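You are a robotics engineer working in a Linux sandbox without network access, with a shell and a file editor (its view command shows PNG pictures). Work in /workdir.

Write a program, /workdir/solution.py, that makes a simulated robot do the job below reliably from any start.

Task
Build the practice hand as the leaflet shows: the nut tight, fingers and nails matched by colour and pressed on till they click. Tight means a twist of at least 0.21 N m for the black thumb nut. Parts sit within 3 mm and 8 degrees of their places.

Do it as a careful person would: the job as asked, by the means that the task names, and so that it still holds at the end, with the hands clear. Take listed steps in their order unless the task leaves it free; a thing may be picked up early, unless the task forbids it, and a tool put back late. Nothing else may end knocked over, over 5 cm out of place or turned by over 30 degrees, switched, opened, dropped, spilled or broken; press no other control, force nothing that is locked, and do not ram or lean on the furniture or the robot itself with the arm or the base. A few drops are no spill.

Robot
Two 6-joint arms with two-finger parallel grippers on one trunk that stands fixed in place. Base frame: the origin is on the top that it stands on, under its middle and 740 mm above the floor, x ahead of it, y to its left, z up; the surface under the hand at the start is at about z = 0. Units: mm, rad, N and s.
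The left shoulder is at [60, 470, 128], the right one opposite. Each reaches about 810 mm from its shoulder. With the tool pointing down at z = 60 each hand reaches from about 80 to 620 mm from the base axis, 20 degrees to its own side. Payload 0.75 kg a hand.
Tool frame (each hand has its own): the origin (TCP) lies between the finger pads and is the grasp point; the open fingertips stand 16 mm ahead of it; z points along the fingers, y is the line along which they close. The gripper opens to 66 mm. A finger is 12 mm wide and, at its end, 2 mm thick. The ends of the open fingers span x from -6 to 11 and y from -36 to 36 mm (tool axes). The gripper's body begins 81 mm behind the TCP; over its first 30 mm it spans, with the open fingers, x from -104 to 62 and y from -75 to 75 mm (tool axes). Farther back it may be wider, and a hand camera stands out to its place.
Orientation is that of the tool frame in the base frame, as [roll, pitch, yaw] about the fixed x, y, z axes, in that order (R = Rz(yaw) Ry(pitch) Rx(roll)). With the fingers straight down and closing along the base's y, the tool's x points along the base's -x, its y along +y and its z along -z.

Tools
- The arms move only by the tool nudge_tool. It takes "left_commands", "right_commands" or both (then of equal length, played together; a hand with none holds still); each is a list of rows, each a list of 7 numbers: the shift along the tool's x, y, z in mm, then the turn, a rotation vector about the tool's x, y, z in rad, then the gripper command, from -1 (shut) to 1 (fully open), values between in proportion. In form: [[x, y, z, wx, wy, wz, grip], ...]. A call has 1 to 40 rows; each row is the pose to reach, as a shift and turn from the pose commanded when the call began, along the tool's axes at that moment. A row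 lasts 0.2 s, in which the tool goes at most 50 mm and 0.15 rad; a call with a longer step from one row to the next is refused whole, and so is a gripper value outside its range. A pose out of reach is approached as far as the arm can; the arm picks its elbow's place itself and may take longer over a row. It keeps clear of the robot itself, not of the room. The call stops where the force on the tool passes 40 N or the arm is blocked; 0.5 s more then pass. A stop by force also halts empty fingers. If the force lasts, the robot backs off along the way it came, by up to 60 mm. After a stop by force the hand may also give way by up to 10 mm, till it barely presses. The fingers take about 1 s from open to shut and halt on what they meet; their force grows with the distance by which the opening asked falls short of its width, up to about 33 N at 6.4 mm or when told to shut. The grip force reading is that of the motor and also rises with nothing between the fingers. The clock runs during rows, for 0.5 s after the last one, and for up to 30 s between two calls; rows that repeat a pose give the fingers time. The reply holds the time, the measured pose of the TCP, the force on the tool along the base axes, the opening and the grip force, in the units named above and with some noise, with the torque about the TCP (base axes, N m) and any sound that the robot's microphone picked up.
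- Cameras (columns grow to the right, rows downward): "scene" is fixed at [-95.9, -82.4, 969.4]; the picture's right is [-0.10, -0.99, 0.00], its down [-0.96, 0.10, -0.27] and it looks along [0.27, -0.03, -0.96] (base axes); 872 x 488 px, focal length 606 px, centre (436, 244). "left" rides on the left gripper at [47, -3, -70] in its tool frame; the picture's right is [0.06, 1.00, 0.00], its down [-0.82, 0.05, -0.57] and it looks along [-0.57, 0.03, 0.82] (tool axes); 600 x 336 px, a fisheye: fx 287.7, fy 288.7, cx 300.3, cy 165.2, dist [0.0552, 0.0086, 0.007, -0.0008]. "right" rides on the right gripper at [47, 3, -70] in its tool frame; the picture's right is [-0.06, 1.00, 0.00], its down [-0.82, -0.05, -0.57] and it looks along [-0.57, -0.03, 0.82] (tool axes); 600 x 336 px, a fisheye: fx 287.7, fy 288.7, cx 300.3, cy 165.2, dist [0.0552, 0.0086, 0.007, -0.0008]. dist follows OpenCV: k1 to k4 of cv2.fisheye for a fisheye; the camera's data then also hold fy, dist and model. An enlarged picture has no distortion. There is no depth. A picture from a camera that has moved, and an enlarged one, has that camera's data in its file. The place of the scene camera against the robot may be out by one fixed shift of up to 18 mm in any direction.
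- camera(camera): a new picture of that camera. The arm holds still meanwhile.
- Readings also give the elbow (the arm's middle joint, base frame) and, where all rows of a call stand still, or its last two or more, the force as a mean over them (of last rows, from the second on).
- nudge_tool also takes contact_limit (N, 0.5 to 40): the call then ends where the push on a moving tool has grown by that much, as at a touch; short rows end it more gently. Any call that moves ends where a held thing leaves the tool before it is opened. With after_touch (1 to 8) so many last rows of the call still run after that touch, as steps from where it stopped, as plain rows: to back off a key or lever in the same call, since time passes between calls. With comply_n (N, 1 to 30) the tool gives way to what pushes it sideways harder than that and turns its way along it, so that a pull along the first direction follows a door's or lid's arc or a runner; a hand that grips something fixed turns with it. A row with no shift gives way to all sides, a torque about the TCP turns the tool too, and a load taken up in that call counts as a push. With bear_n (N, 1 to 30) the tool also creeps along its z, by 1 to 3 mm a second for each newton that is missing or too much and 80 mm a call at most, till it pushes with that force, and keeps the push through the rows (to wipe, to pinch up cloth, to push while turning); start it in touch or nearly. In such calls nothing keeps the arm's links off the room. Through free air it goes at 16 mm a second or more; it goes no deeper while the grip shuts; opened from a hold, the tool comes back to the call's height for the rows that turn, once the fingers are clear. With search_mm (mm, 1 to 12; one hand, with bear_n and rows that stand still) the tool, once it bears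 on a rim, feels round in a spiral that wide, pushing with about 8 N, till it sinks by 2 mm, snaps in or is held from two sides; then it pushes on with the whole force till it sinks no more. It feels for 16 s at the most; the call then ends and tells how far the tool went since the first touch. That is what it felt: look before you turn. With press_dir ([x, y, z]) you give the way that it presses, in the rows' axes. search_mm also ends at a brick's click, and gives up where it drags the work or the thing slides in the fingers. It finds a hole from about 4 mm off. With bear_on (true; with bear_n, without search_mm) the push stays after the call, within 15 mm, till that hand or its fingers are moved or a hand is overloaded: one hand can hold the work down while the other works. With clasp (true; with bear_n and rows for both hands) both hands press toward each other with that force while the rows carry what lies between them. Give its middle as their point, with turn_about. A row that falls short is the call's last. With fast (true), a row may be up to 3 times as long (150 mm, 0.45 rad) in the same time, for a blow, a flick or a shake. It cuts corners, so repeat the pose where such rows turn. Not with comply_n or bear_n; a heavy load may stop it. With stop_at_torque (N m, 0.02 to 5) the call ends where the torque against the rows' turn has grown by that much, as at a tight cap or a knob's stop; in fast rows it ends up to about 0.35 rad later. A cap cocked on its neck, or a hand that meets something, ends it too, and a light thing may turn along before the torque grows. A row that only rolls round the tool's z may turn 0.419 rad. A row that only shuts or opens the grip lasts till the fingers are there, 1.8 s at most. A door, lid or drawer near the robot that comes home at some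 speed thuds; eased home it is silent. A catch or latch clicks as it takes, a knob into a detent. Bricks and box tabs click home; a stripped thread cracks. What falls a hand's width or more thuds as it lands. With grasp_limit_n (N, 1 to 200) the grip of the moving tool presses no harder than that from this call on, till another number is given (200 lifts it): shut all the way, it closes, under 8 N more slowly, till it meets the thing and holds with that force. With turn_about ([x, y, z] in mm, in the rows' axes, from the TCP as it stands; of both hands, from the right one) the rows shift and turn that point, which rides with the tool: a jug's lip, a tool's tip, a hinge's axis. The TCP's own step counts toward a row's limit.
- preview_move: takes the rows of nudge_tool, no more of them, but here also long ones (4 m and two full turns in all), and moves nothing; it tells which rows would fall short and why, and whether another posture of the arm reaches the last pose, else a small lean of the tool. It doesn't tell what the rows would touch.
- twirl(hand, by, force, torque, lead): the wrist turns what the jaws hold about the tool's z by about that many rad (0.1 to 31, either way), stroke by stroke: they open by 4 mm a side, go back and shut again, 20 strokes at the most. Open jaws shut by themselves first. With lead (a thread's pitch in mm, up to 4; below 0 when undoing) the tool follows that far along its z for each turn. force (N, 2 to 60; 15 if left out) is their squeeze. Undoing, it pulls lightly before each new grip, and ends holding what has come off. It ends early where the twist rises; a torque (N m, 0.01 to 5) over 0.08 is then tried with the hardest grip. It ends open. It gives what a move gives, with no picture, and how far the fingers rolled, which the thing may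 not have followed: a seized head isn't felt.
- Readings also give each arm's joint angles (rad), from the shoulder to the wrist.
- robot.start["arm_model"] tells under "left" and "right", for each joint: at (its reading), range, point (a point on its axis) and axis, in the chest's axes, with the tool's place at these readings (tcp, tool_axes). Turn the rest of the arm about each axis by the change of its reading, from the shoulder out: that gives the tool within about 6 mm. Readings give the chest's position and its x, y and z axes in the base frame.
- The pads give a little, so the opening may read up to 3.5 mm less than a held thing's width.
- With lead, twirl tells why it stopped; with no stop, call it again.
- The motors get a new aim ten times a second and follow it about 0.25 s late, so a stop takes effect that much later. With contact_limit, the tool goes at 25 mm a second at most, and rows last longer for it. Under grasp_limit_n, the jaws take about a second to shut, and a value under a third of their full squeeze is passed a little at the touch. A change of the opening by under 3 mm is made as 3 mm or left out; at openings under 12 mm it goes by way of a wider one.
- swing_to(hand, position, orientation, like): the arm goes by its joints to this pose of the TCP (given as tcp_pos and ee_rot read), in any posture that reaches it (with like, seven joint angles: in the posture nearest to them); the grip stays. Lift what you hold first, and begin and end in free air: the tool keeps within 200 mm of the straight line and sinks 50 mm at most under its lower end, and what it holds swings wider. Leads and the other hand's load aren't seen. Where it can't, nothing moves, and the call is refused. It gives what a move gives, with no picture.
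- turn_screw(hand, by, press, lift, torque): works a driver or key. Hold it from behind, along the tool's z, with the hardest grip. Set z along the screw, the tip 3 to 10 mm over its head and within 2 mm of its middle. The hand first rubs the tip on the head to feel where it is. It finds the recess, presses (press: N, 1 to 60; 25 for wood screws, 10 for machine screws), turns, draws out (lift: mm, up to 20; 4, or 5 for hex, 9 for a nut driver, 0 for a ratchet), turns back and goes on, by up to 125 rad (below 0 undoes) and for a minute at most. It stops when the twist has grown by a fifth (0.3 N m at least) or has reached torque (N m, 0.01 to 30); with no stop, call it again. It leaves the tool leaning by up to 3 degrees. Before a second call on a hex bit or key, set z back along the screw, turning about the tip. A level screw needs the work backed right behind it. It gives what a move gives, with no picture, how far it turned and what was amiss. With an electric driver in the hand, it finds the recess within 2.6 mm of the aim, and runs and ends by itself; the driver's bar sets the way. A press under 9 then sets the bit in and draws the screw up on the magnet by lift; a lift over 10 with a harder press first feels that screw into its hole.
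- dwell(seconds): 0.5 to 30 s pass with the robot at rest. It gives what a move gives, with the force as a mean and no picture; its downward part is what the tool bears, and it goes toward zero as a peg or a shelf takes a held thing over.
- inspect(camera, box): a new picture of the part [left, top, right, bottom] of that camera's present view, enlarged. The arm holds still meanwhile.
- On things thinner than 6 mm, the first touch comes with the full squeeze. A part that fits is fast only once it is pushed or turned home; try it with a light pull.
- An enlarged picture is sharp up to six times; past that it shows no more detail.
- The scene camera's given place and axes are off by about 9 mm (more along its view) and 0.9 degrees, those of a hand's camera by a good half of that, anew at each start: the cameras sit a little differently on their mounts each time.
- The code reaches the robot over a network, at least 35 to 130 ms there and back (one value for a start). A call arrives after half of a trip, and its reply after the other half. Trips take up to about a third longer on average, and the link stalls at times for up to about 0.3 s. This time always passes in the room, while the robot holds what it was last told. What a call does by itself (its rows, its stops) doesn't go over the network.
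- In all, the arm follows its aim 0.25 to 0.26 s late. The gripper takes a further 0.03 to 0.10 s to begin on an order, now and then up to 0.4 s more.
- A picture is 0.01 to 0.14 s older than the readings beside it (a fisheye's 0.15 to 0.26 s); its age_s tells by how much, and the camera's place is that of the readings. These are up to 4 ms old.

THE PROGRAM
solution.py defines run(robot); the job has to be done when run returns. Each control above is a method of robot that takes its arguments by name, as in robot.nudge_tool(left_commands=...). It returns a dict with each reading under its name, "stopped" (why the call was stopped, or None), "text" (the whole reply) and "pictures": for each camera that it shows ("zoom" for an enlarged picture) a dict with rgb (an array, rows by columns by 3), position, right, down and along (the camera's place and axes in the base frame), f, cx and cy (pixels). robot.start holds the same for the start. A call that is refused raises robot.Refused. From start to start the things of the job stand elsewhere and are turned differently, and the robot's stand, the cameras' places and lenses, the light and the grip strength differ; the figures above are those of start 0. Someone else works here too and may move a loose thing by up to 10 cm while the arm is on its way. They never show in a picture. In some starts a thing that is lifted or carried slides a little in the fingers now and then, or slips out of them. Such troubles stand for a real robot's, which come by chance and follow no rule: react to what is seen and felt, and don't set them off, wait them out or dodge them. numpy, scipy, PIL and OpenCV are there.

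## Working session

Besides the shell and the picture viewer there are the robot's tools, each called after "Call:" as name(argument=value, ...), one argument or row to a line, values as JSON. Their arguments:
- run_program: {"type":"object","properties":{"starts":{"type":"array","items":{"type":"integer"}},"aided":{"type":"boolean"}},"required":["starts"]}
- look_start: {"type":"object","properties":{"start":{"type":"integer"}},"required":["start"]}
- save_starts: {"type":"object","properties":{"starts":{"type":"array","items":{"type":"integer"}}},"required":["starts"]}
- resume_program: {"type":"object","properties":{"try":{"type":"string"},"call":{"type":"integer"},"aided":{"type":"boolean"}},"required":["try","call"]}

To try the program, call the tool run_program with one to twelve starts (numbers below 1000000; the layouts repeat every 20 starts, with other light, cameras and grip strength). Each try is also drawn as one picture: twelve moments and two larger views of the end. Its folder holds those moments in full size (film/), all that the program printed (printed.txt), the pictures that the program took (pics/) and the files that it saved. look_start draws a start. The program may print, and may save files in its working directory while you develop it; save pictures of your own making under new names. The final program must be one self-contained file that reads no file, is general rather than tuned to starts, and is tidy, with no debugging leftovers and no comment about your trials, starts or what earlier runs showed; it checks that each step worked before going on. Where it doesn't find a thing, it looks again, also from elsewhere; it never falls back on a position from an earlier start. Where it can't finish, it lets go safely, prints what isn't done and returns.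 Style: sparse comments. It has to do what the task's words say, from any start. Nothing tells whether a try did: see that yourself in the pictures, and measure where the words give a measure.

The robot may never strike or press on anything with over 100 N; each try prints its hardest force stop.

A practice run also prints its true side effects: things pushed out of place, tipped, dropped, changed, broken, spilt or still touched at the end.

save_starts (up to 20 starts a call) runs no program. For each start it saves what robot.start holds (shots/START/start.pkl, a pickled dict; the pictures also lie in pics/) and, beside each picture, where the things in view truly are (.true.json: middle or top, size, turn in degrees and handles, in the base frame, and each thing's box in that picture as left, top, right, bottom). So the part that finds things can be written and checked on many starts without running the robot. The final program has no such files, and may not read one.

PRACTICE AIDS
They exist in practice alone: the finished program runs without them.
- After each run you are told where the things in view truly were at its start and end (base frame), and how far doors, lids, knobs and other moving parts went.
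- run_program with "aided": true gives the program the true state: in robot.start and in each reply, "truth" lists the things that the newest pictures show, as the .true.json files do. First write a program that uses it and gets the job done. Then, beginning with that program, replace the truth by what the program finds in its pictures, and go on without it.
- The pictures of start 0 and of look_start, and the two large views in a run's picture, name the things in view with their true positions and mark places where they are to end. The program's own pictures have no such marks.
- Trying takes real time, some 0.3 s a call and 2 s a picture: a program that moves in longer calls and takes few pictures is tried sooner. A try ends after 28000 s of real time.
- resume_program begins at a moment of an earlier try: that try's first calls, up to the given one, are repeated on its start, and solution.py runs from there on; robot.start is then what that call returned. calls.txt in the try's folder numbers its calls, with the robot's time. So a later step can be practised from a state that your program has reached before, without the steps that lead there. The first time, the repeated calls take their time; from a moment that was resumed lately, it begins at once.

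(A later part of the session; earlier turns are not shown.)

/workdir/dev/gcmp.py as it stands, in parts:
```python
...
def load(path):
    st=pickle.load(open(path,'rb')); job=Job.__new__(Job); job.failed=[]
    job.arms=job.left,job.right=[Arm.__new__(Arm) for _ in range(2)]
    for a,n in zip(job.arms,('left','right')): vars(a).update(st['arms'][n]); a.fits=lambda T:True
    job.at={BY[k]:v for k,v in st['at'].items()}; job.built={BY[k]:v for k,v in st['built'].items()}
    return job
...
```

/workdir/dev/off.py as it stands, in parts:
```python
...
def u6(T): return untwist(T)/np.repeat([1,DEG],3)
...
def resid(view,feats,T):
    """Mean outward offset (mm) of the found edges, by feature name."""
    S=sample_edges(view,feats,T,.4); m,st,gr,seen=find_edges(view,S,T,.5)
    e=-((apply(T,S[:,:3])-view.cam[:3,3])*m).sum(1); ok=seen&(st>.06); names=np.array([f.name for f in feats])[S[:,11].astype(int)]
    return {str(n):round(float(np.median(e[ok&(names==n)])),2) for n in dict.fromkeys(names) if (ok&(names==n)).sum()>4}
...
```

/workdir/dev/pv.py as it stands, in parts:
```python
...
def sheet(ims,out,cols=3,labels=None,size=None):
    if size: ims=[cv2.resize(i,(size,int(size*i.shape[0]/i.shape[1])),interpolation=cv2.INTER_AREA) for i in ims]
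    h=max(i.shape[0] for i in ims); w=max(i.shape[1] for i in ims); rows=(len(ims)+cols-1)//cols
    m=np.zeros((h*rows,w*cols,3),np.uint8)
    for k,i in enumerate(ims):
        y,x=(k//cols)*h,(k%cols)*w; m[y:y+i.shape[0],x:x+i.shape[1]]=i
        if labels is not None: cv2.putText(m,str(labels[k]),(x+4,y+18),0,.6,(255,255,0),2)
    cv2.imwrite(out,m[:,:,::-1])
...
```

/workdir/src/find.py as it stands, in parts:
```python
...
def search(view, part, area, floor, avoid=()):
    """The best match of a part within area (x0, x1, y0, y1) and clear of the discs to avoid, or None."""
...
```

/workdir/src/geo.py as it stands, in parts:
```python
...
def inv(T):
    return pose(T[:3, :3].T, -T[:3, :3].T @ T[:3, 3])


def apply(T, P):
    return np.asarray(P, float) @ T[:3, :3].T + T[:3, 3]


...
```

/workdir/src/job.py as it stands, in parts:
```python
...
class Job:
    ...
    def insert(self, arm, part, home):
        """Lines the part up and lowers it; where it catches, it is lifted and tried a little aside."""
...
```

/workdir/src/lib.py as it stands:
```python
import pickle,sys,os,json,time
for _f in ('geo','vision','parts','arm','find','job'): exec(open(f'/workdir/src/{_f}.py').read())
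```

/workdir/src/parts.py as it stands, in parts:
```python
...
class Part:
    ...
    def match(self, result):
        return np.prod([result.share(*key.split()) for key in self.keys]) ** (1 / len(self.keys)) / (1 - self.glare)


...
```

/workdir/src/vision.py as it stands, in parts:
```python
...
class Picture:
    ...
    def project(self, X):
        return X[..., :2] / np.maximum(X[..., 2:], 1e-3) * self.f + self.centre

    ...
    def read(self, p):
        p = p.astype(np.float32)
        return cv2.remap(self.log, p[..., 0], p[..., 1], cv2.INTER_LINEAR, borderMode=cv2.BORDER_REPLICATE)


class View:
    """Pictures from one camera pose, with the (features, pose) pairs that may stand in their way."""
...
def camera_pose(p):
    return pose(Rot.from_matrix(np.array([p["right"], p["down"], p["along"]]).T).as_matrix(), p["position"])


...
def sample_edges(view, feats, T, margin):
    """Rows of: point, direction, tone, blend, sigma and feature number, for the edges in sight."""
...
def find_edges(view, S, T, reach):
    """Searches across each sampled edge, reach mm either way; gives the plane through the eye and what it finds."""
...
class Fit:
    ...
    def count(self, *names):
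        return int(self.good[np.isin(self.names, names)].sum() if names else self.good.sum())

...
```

View /workdir/runs/064_start64/film.png

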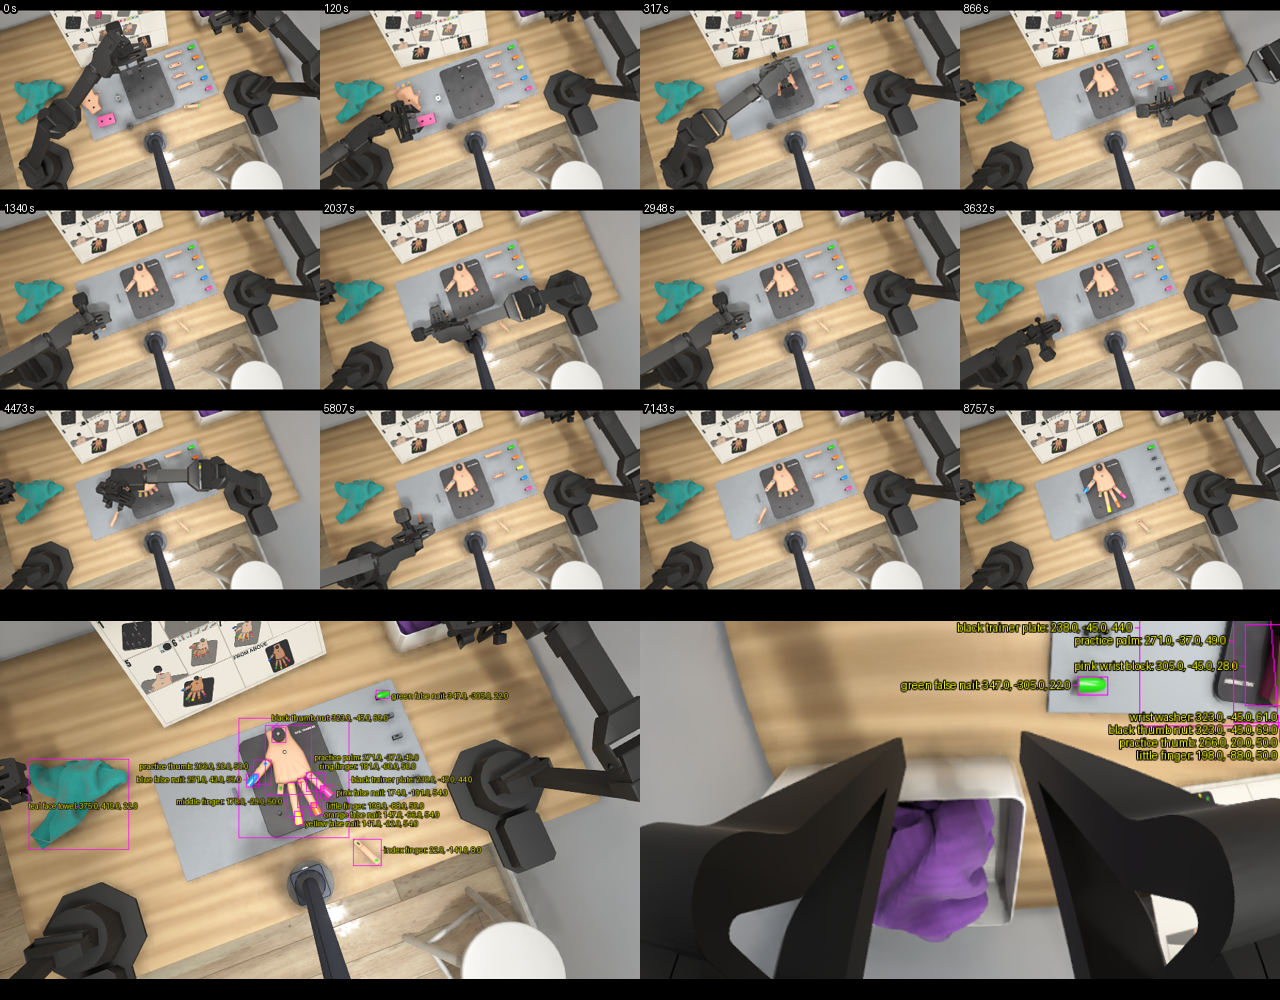

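View /workdir/runs/064_start73/film.png

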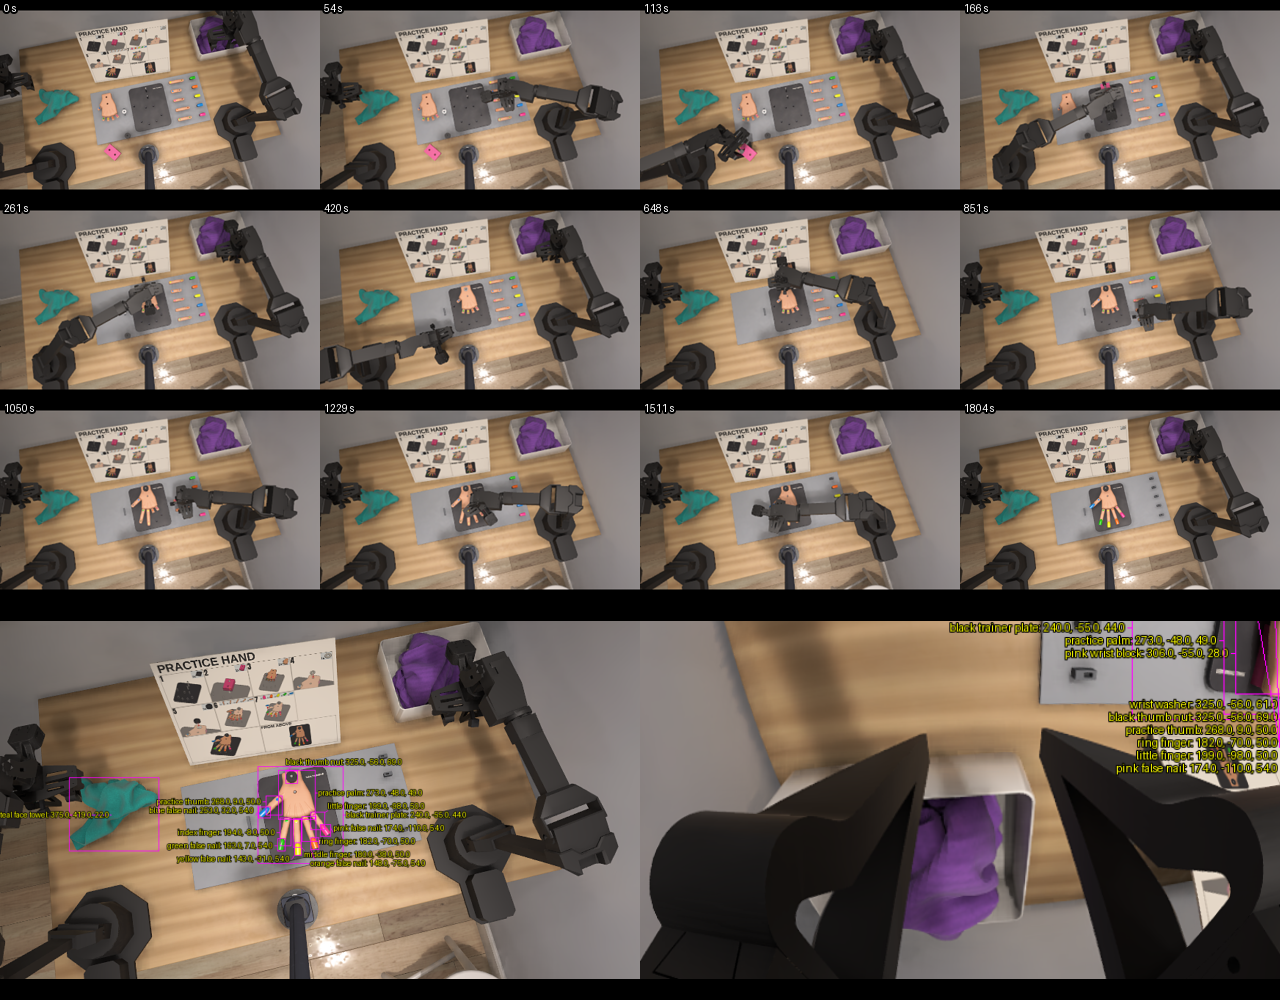

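```bash
cd /workdir/runs/064_start64; ls film; awk '$2>760 && $2<1400' calls.txt | awk '{printf "%s:%s:%s ", $1,int($2),substr($4,1,3)} END{print ""}'; python3 - <<'E'
import glob,json
F=sorted(glob.glob('pics/*.json'),key=lambda f:int(f.split('/')[-1].split('_')[0]))
print(json.load(open(F[40])).keys())
for f in F[95:175]:
    j=json.load(open(f)); print(f[5:-5],[round(x) for x in j['position']],round(j['f']),end=' | ')
E
```

```text
00_0s.png
01_120s.png
02_317s.png
03_866s.png
04_1340s.png
05_2037s.png
06_2948s.png
07_3632s.png
08_4473s.png
09_5807s.png
10_7143s.png
11_8757s.png
392:762:nud 393:765:nud 394:767:nud 395:770:nud 396:773:nud 397:775:nud 398:776:ins 399:776:ins 400:776:ins 401:779:nud 402:780:ins 403:780:ins 404:780:ins 405:783:nud 406:786:nud 407:789:nud 408:791:nud 409:793:nud 410:796:nud 411:798:nud 412:801:nud 413:802:nud 414:803:ins 415:803:ins 416:803:ins 417:804:nud 418:806:nud 419:807:nud 420:808:ins 421:808:ins 422:808:ins 423:809:nud 424:810:nud 425:817:nud 426:817:ins 427:817:ins 428:818:ins 429:820:nud 430:822:nud 431:825:nud 432:827:nud 433:830:nud 434:832:nud 435:835:nud 436:838:nud 437:840:nud 438:843:nud 439:844:nud 440:846:nud 441:847:nud 442:848:ins 443:848:ins 444:848:ins 445:848:pre 446:850:nud 447:850:pre 448:851:nud 449:857:nud 450:858:ins 451:859:pre 452:860:nud 453:861:ins 454:861:pre 455:862:nud 456:863:pre 457:864:nud 458:865:ins 459:866:pre 460:868:nud 461:868:ins 462:868:pre 463:870:nud 464:870:pre 465:871:nud 466:872:ins 467:876:nud 468:878:nud 469:879:ins 470:884:pre 471:893:nud 472:898:nud 473:898:ins 474:898:pre 475:898:pre 476:900:nud 477:902:nud 478:910:nud 479:916:nud 480:917:ins 481:917:ins 482:917:ins 483:917:ins 484:918:pre 485:918:pre 486:919:nud 487:919:pre 488:926:nud 489:927:ins 490:928:pre 491:929:nud 492:930:ins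 493:930:pre 494:930:pre 495:931:nud 496:931:pre 497:933:nud 498:934:ins 499:935:pre 500:936:nud 501:937:ins 502:937:pre 503:937:pre 504:938:nud 505:938:pre 506:940:nud 507:940:ins 508:942:pre 509:943:nud 510:944:ins 511:944:pre 512:944:pre 513:945:nud 514:948:nud 515:954:nud 516:954:ins 517:954:ins 518:954:ins 519:954:ins 520:958:pre 521:959:nud 522:959:pre 523:967:nud 524:970:nud 525:971:ins 526:976:nud 527:979:nud 528:979:ins 529:1003:nud 530:1012:nud 531:1013:nud 532:1014:ins 533:1014:ins 534:1014:ins 535:1014:ins 536:1023:nud 537:1023:ins 538:1030:pre 539:1031:nud 540:1031:pre 541:1034:nud 542:1034:ins 543:1040:nud 544:1041:ins 545:1045:pre 546:1049:nud 547:1050:ins 548:1050:pre 549:1051:nud 550:1051:pre 551:1053:nud 552:1053:ins 553:1059:nud 554:1060:ins 555:1067:pre 556:1073:nud 557:1073:ins 558:1076:nud 559:1079:nud 560:1081:nud 561:1083:nud 562:1084:nud 563:1085:nud 564:1087:nud 565:1090:nud 566:1097:nud 567:1100:nud 568:1102:nud 569:1105:nud 570:1108:nud 571:1111:nud 572:1114:nud 573:1116:nud 574:1119:nud 575:1121:nud 576:1122:nud 577:1123:nud 578:1124:nud 579:1125:nud 580:1126:nud 581:1127:nud 582:1128:nud 583:1129:nud 584:1130:nud 585:1131:nud 586:1132:nud 587:1133:nud 588:1135:nud 589:1139:nud 590:1139:pre 591:1141:nud 592:1147:nud 593:1149:nud 594:1149:pre 595:1158:nud 596:1160:nud 597:1160:ins 598:1169:nud 599:1171:nud 600:1171:ins 601:1180:pre 602:1183:nud 603:1183:ins 604:1186:nud 605:1187:nud 606:1188:nud 607:1189:nud 608:1190:nud 609:1192:nud 610:1195:nud 611:1203:nud 612:1212:nud 613:1214:nud 614:1216:nud 615:1218:nud 616:1219:nud 617:1220:nud 618:1221:nud 619:1222:nud 620:1223:nud 621:1227:nud 622:1228:pre 623:1228:pre 624:1229:nud 625:1238:nud 626:1240:nud 627:1241:nud 628:1241:pre 629:1249:nud 630:1250:ins 631:1258:nud 632:1260:nud 633:1260:ins 634:1268:pre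 635:1273:nud 636:1273:ins 637:1276:nud 638:1279:nud 639:1281:nud 640:1284:nud 641:1286:nud 642:1287:nud 643:1288:nud 644:1289:nud 645:1290:nud 646:1292:nud 647:1295:nud 648:1303:nud 649:1304:nud 650:1307:nud 651:1310:nud 652:1311:nud 653:1312:nud 654:1313:nud 655:1314:nud 656:1316:nud 657:1317:nud 658:1318:nud 659:1319:nud 660:1320:nud 661:1325:nud 662:1325:pre 663:1326:nud 664:1333:nud 665:1334:nud 666:1334:pre 667:1339:nud 668:1340:ins 669:1348:nud 670:1350:nud 671:1351:ins 672:1358:pre 673:1361:nud 674:1362:ins 675:1365:nud 676:1366:nud 677:1367:nud 678:1368:nud 679:1369:nud 680:1371:nud 681:1374:nud 682:1382:nud 683:1390:nud 684:1392:nud 685:1394:nud 686:1395:nud 687:1396:nud 688:1397:nud 689:1398:nud 
dict_keys(['position', 'right', 'down', 'along', 'f', 'cx', 'cy', 'age_s'])
469_zoom [291, -33, 167] 506 | 470_zoom [291, -33, 167] 176 | 474_zoom [237, -20, 170] 1027 | 475_zoom [237, -20, 170] 967 | 476_zoom [237, -20, 170] 176 | 491_zoom [239, -21, 170] 1014 | 492_zoom [239, -21, 170] 490 | 493_zoom [239, -21, 170] 176 | 499_zoom [49, -268, 152] 848 | 502_zoom [52, -268, 110] 924 | 507_zoom [53, -270, 153] 875 | 511_zoom [54, -267, 109] 901 | 516_zoom [54, -269, 154] 873 | 519_zoom [57, -222, 180] 472 | 523_zoom [79, -109, 73] 625 | 531_zoom [25, -20, 998] 1169 | 532_zoom [25, -20, 998] 1102 | 533_zoom [25, -20, 998] 1255 | 534_zoom [25, -20, 998] 1188 | 540_zoom [-29, -164, 163] 886 | 543_zoom [-27, -164, 110] 909 | 549_zoom [-28, -165, 152] 889 | 552_zoom [-28, -163, 112] 929 | 558_zoom [-27, -165, 152] 887 | 561_zoom [-28, -165, 112] 941 | 567_zoom [25, -20, 998] 1169 | 568_zoom [25, -20, 998] 1102 | 569_zoom [25, -20, 998] 1255 | 570_zoom [25, -20, 998] 1188 | 577_zoom [534, -136, 109] 637 | 580_zoom [503, -143, 145] 326 | 584_zoom [25, -20, 998] 1169 | 585_zoom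 [25, -20, 998] 1102 | 586_zoom [25, -20, 998] 1255 | 587_zoom [25, -20, 998] 1188 | 590_zoom [146, -307, 249] 567 | 595_zoom [73, -284, 226] 895 | 597_zoom [59, -233, 236] 654 | 600_zoom [201, -232, 167] 722 | 605_zoom [202, -232, 214] 840 | 607_zoom [224, -185, 210] 577 | 610_zoom [157, -280, 89] 621 | 652_zoom [225, 192, 169] 513 | 655_zoom [182, 193, 195] 326 | 658_zoom [229, 151, 115] 849 | 686_zoom [218, 43, 141] 452 | 689_zoom [192, 68, 165] 326 | 693_zoom [190, 37, 103] 836 | 726_zoom [103, 192, 161] 530 | 729_zoom [149, 193, 187] 327 | 732_zoom [104, 154, 100] 835 | 758_zoom [161, 41, 161] 510 | 761_zoom [154, 47, 171] 511 | 764_zoom [118, 49, 105] 810 | 804_zoom [105, 191, 161] 524 | 807_zoom [151, 193, 185] 327 | 810_zoom [108, 149, 106] 834 | 842_zoom [162, 42, 163] 513 | 845_zoom [155, 47, 176] 517 | 850_zoom [187, 134, 112] 693 | 878_zoom [227, 193, 168] 521 | 881_zoom [182, 193, 192] 326 | 885_zoom [218, 141, 111] 838 | 917_zoom [215, 43, 147] 441 | 921_zoom [190, 67, 184] 326 | 924_zoom [186, 38, 106] 836 | 953_zoom [103, 191, 162] 534 | 956_zoom [151, 193, 186] 326 | 959_zoom [107, 160, 105] 849 | 992_zoom [160, 42, 160] 503 | 995_zoom [154, 47, 172] 516 | 998_zoom [117, 49, 109] 830 | 1029_zoom [103, 192, 161] 532 | 1032_zoom [151, 192, 185] 326 | 1035_zoom [108, 153, 102] 823 | 1065_zoom [161, 41, 163] 510 | 1068_zoom [156, 46, 174] 519 | 1072_zoom [135, 146, 104] 662 | 1108_zoom [155, 151, 168] 537 | 1111_zoom [192, 114, 176] 480 | 
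```

```bash
cd /workdir/runs/064_start64; python3 - <<'E'
import cv2,sys
sys.path.insert(0,'/workdir/dev'); from pv import sheet
N=[499,502,507,511,516,519,523,540,543,549,552,558,561,577,580,590,595,597,600,605,607,610,652,658]
ims=[cv2.imread(f'pics/{n:03d}_zoom.png')[:,:,::-1] for n in N]
sheet(ims,'/workdir/v/a.png',6,[str(n) for n in N],300)
E
```

```text
(no output)
```

View /workdir/v/a.png

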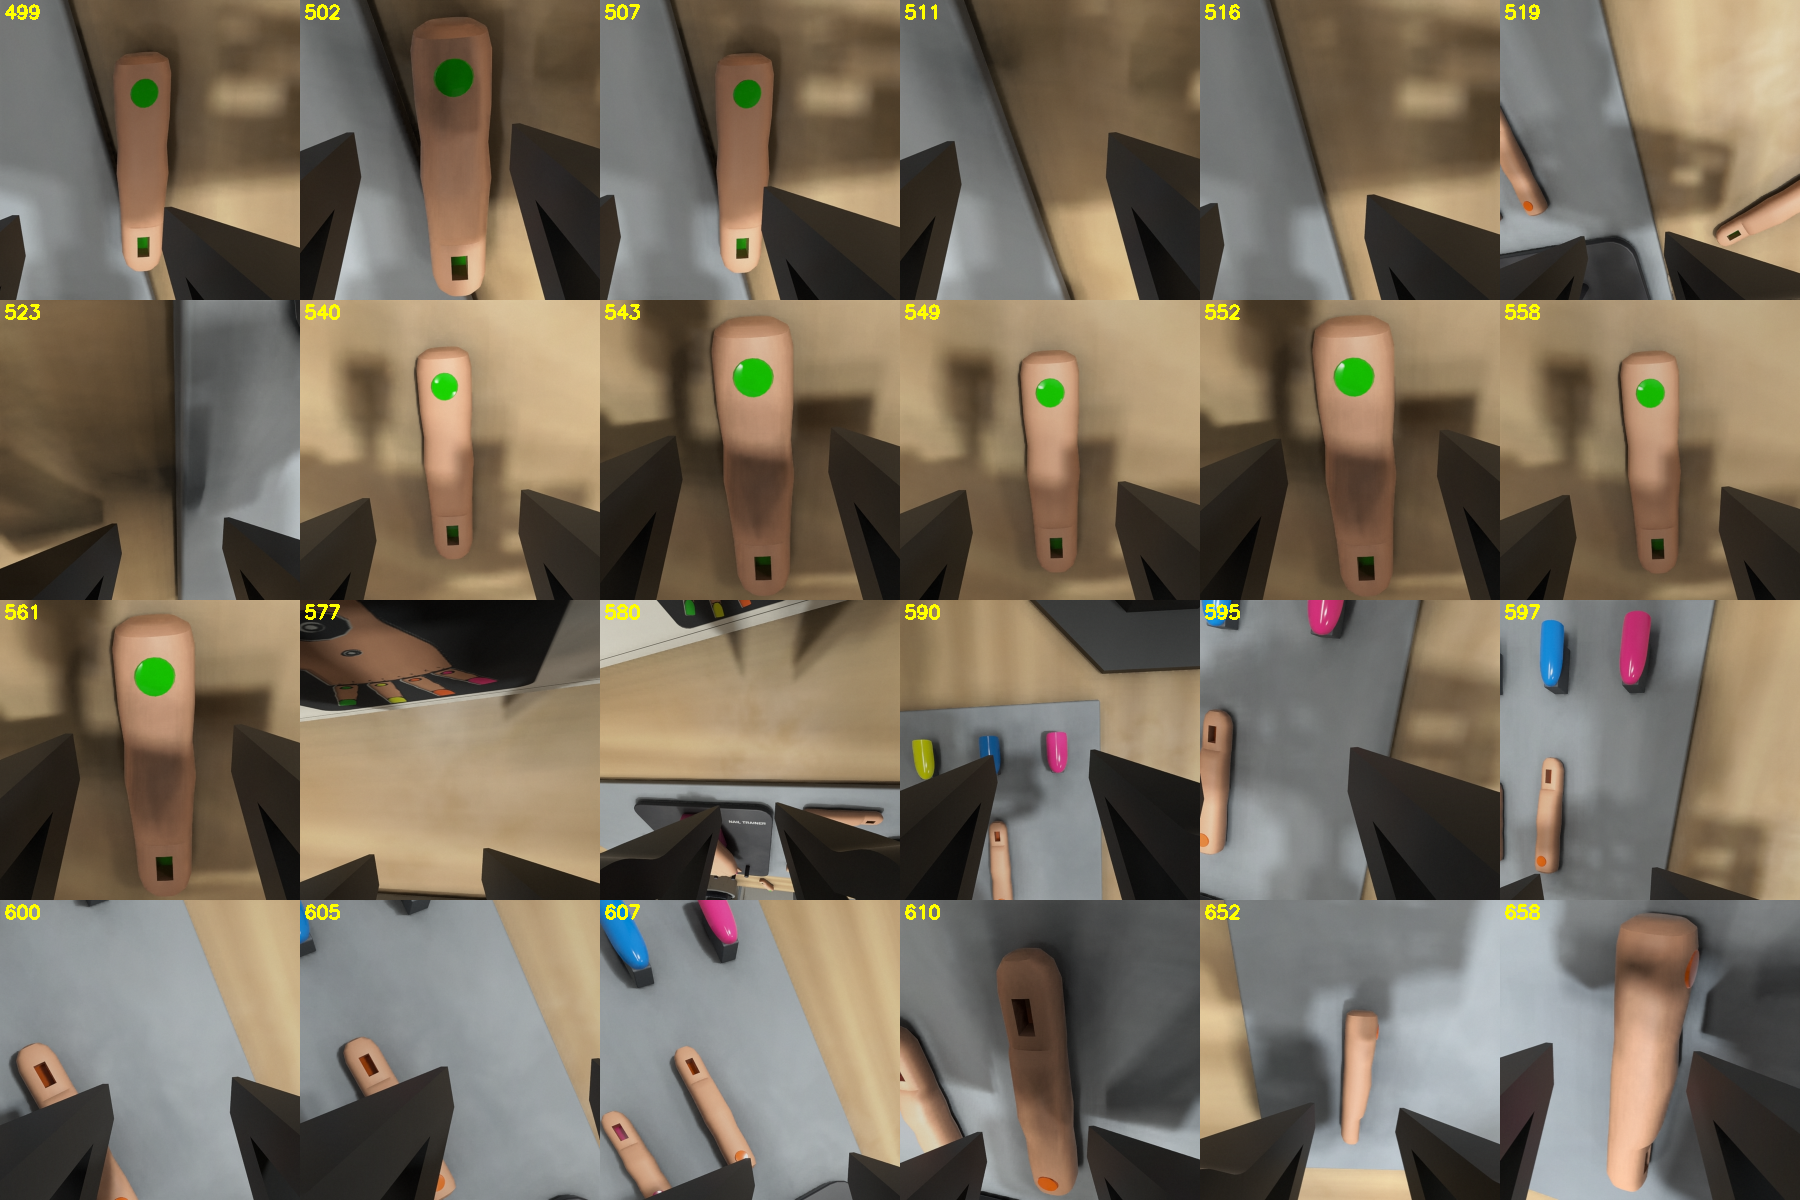

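```bash
cd /workdir/runs; cat > ../dev/g64.py <<'E'
exec(open('/workdir/dev/off.py').read())
sys.path.insert(0,'/workdir/dev'); from pv import sheet
def pv(run,n):
    p=json.load(open(f'/workdir/runs/{run}/pics/{n:03d}_zoom.json')); p['rgb']=cv2.imread(f'/workdir/runs/{run}/pics/{n:03d}_zoom.png')[:,:,::-1]
    return View([Picture(p)],camera_pose(p)),p
if __name__=='__main__':
  part=BY['green finger']; ims=[]; N=(499,502,540,543,552,561)
  for n in N:
    v,p=pv('064_start64',n); c=v.cam[:3,3]; d=v.cam[:3,2]; x,y,_=c+d*(16-c[2])/d[2]
    rs=[search(v,part,(x-60,x+60,y-60,y+60),fl) for fl in (-8,0,8,16)]
    r=max((r for r in rs if r),key=part.match,default=None)
    if not r: print(n,None); continue
    print(n,round(part.match(r),2),u6(r.T),' '.join(f'{x} {r.count(x)}/{(r.names == x).sum()}' for x in dict.fromkeys(r.names)),resid(v,part.features,r.T))
    S=sample_edges(v,part.features,r.T,.4); m,st,gr,seen=find_edges(v,S,r.T,.8)
    e=-((apply(r.T,S[:,:3])-v.cam[:3,3])*m).sum(1)
    for k in range(4): print('    ',part.features[k].name,(e[S[:,11]==k]*100).round().astype(int)[::1+(k>1)],'strength',np.percentile(st[S[:,11]==k],[10,50,90]).round(2))
    im=np.ascontiguousarray(p['rgb'])
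    for q in v.pictures[0].project(apply(inv(v.cam)@r.T,S[:,:3])): cv2.circle(im,(int(q[0]*16),int(q[1]*16)),16,(0,255,255),-1,cv2.LINE_AA,4)
    ims.append(im)
  sheet(ims,'/workdir/v/a.png',3,[str(n) for n in N],560)
E
python3 ../dev/g64.py
```

```text
499 0.74 [  85.28 -245.14    5.98  -12.14  -11.01   72.46] dot 24/24 slot 26/26 edge 64/117 {'dot': -0.05, 'slot': -0.02, 'edge': -0.01}
     dot [ -7  -5  -4   2   9   7   4  -4  -7  -8 -12 -11  -5  -2  -1   4   2  -1  -1  -3  -4  -6  -7  -8] strength [0.61 0.71 0.76]
     slot [-4 -6 -7 -8 -8 -7 -6 -4 -2 -1 -1  1  4 -1 -2 -2 -2 -2 -3 -4 -4 -7  0  2  2  1] strength [0.82 1.11 1.35]
     edge [-16  29  26  33  33  19  -2 -23 -22   3  28  32  11 -30 -26 -37  -5  -7  -7   7  63  58  29 -67 -63 -40 -28  -8   3  13   5 -23   0 -63 -58   0   6  -1 -42 -38 -45] strength [0.03 0.05 0.12]
     edge [-11 -24 -32 -28  41  11 -47  36 -57  75  64   2  -1   4  -1   0   3   6] strength [0.01 0.16 0.18]
502 0.62 [  87.45 -243.59    3.51  -11.61  -12.46   72.37] dot 24/24 slot 26/26 edge 46/119 {'dot': -0.03, 'slot': -0.01, 'edge': 0.02}
     dot [ -3  -2  -2  -1   5 -16 -18  -5   1  -1  -8  -7   0   5   5  -7  -6  -3  -3  -3  -2  -3  -3  -2] strength [0.54 0.62 0.75]
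     slot [-1 -2 -1 -1 -2 -1 -1 -1 -4 -1 -6 -2  3 -1 -1  0  1  0 -2 -2 -1 -8 -4  0  1  0] strength [0.86 1.22 1.53]
     edge [ -7  29  33  31  30  18  -2 -26 -23   3  26  40  24  15 -22 -29  -8 -10  -6  -1   5  21  43  24  -3  11 -20   0   9  10  10   6 -31 -37  -8   5  35   1 -12   5 -51  18 -11] strength [0.03 0.05 0.12]
     edge [  0   0 -11 -17  14  22 -55  53  -2  -2  65   3   8  -3   0   2   3] strength [0.   0.03 0.15]
540 0.69 [  -4.28 -158.95   -0.57   -0.27    0.62   22.78] dot 20/24 slot 26/26 edge 61/118 {'dot': 0.05, 'slot': -0.02, 'edge': 0.35}
     dot [  2   0  -1   1   4   5   2  -2  -5 -10 -13  -8   0  11  16  29  34  24  30   9  19  13   8   5] strength [0.46 0.58 0.81]
     slot [  0   0  -1  -3  -3  -3  -1  -2  -3  -1  -2   0   0   0  -1  -1  -3  -3   0   0  -2 -13  -6  -6  -7  -7] strength [0.74 0.98 1.27]
     edge [  2  35  21  -8  41  18  47  50  51  63  49  -6  41  48   5  48  57  54  34   0  42  -3   2  39  36  34  31  21  -3 -27 -20 -13   5  14  -8  13  14   5 -24 -24   9  19  25] strength [0.04 0.06 0.08]
     edge [-24  10 -24 -32 -15 -23  45  55  46  46  38 -19   3 -23 -24 -30] strength [0.03 0.04 0.04]
543 0.49 [  -2.41 -157.27   -0.66   -0.2     0.71   22.48] dot 24/24 slot 26/26 edge 28/119 {'dot': 0.07, 'slot': -0.02, 'edge': 0.45}
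     dot [ 6  5  6  7 12 18 18 12  5 -5 -9 -7  1  9 15  5 15 15 11 10  9  8  6  6] strength [0.44 0.68 0.78]
     slot [  1  -2  -4  -2  -2   0   0   0  -3  -2  -3  -2   2  -2  -4  -2   0  -1   0   0   0 -11  -7  -3  -6  -8] strength [0.87 1.11 1.4 ]
     edge [  7  24  24  21  32  22   0 -29 -10 -15  10   3 -20 -27 -25   1  21 -19 -12 -11   3   4  30   7  -6  19  41  62  60  53  56  59  25  48  39  19  50  56  52  11   1   8 -12] strength [0.04 0.04 0.07]
     edge [ 12   6   4   4 -12  -8  21  76  70  58  22 -18  27 -35 -31 -29 -23] strength [0.02 0.03 0.04]
552 0.49 [  -2.64 -157.28   -0.72   -0.2     0.7    22.51] dot 24/24 slot 26/26 edge 29/119 {'dot': 0.08, 'slot': -0.01, 'edge': 0.4}
     dot [ 6  6  5  6 10 18 17 11  7 -5 -9 -8  1  9 15  5 15 15 13 11  9  8  7  6] strength [0.43 0.68 0.81]
     slot [  2   1   0   0  -4  -5   1   1  -2  -2  -2  -2   1   0  -1  -1   0   0   0  -1   0 -11  -9  -4  -4  -5] strength [0.82 1.03 1.4 ]
     edge [  9  24  21  27  32  24  -2 -28 -35 -15  10   1   8   7 -23 -25  16 -16 -13  -5   7   1  30   4  -6  18  39  59  59  56  63  56  35  53  39  19  50  56  51   9   1   4 -11] strength [0.03 0.05 0.07]
     edge [ 13   9   3 -30 -16 -20  57  53  74  64  38 -12  37 -29 -31 -29 -23] strength [0.02 0.03 0.03]
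561 0.52 [  -2.6  -157.51   -0.67   -0.25    0.73   22.53] dot 23/24 slot 26/26 edge 33/119 {'dot': 0.08, 'slot': -0.02, 'edge': 0.51}
     dot [  3   2   2   3   5  14  13   9   1  -5 -10  -7   2  11  18   5  15  25  16  13  12  10   8   7] strength [0.45 0.69 0.8 ]
     slot [  1   0  -2  -3  -4  -3  -2  -1  -3  -2  -4  -1   3  -2  -6  -2  -1  -1  -1  -1   0 -12  -8  -4  -5  -7] strength [0.88 1.12 1.43]
     edge [ 10  28  27  26  50  37   6 -19 -20 -15   5  10 -14 -16 -15 -25 -27  18 -19 -13   2   0  32   5 -11  11  42  68  71  59  56  49  23  37  45  16  46  55  49  12   4  13  -5] strength [0.03 0.05 0.07]
     edge [ 12  11   8 -38  -9 -16  55  64  78  76  52 -21 -11 -33 -32 -27 -24] strength [0.02 0.03 0.04]
```

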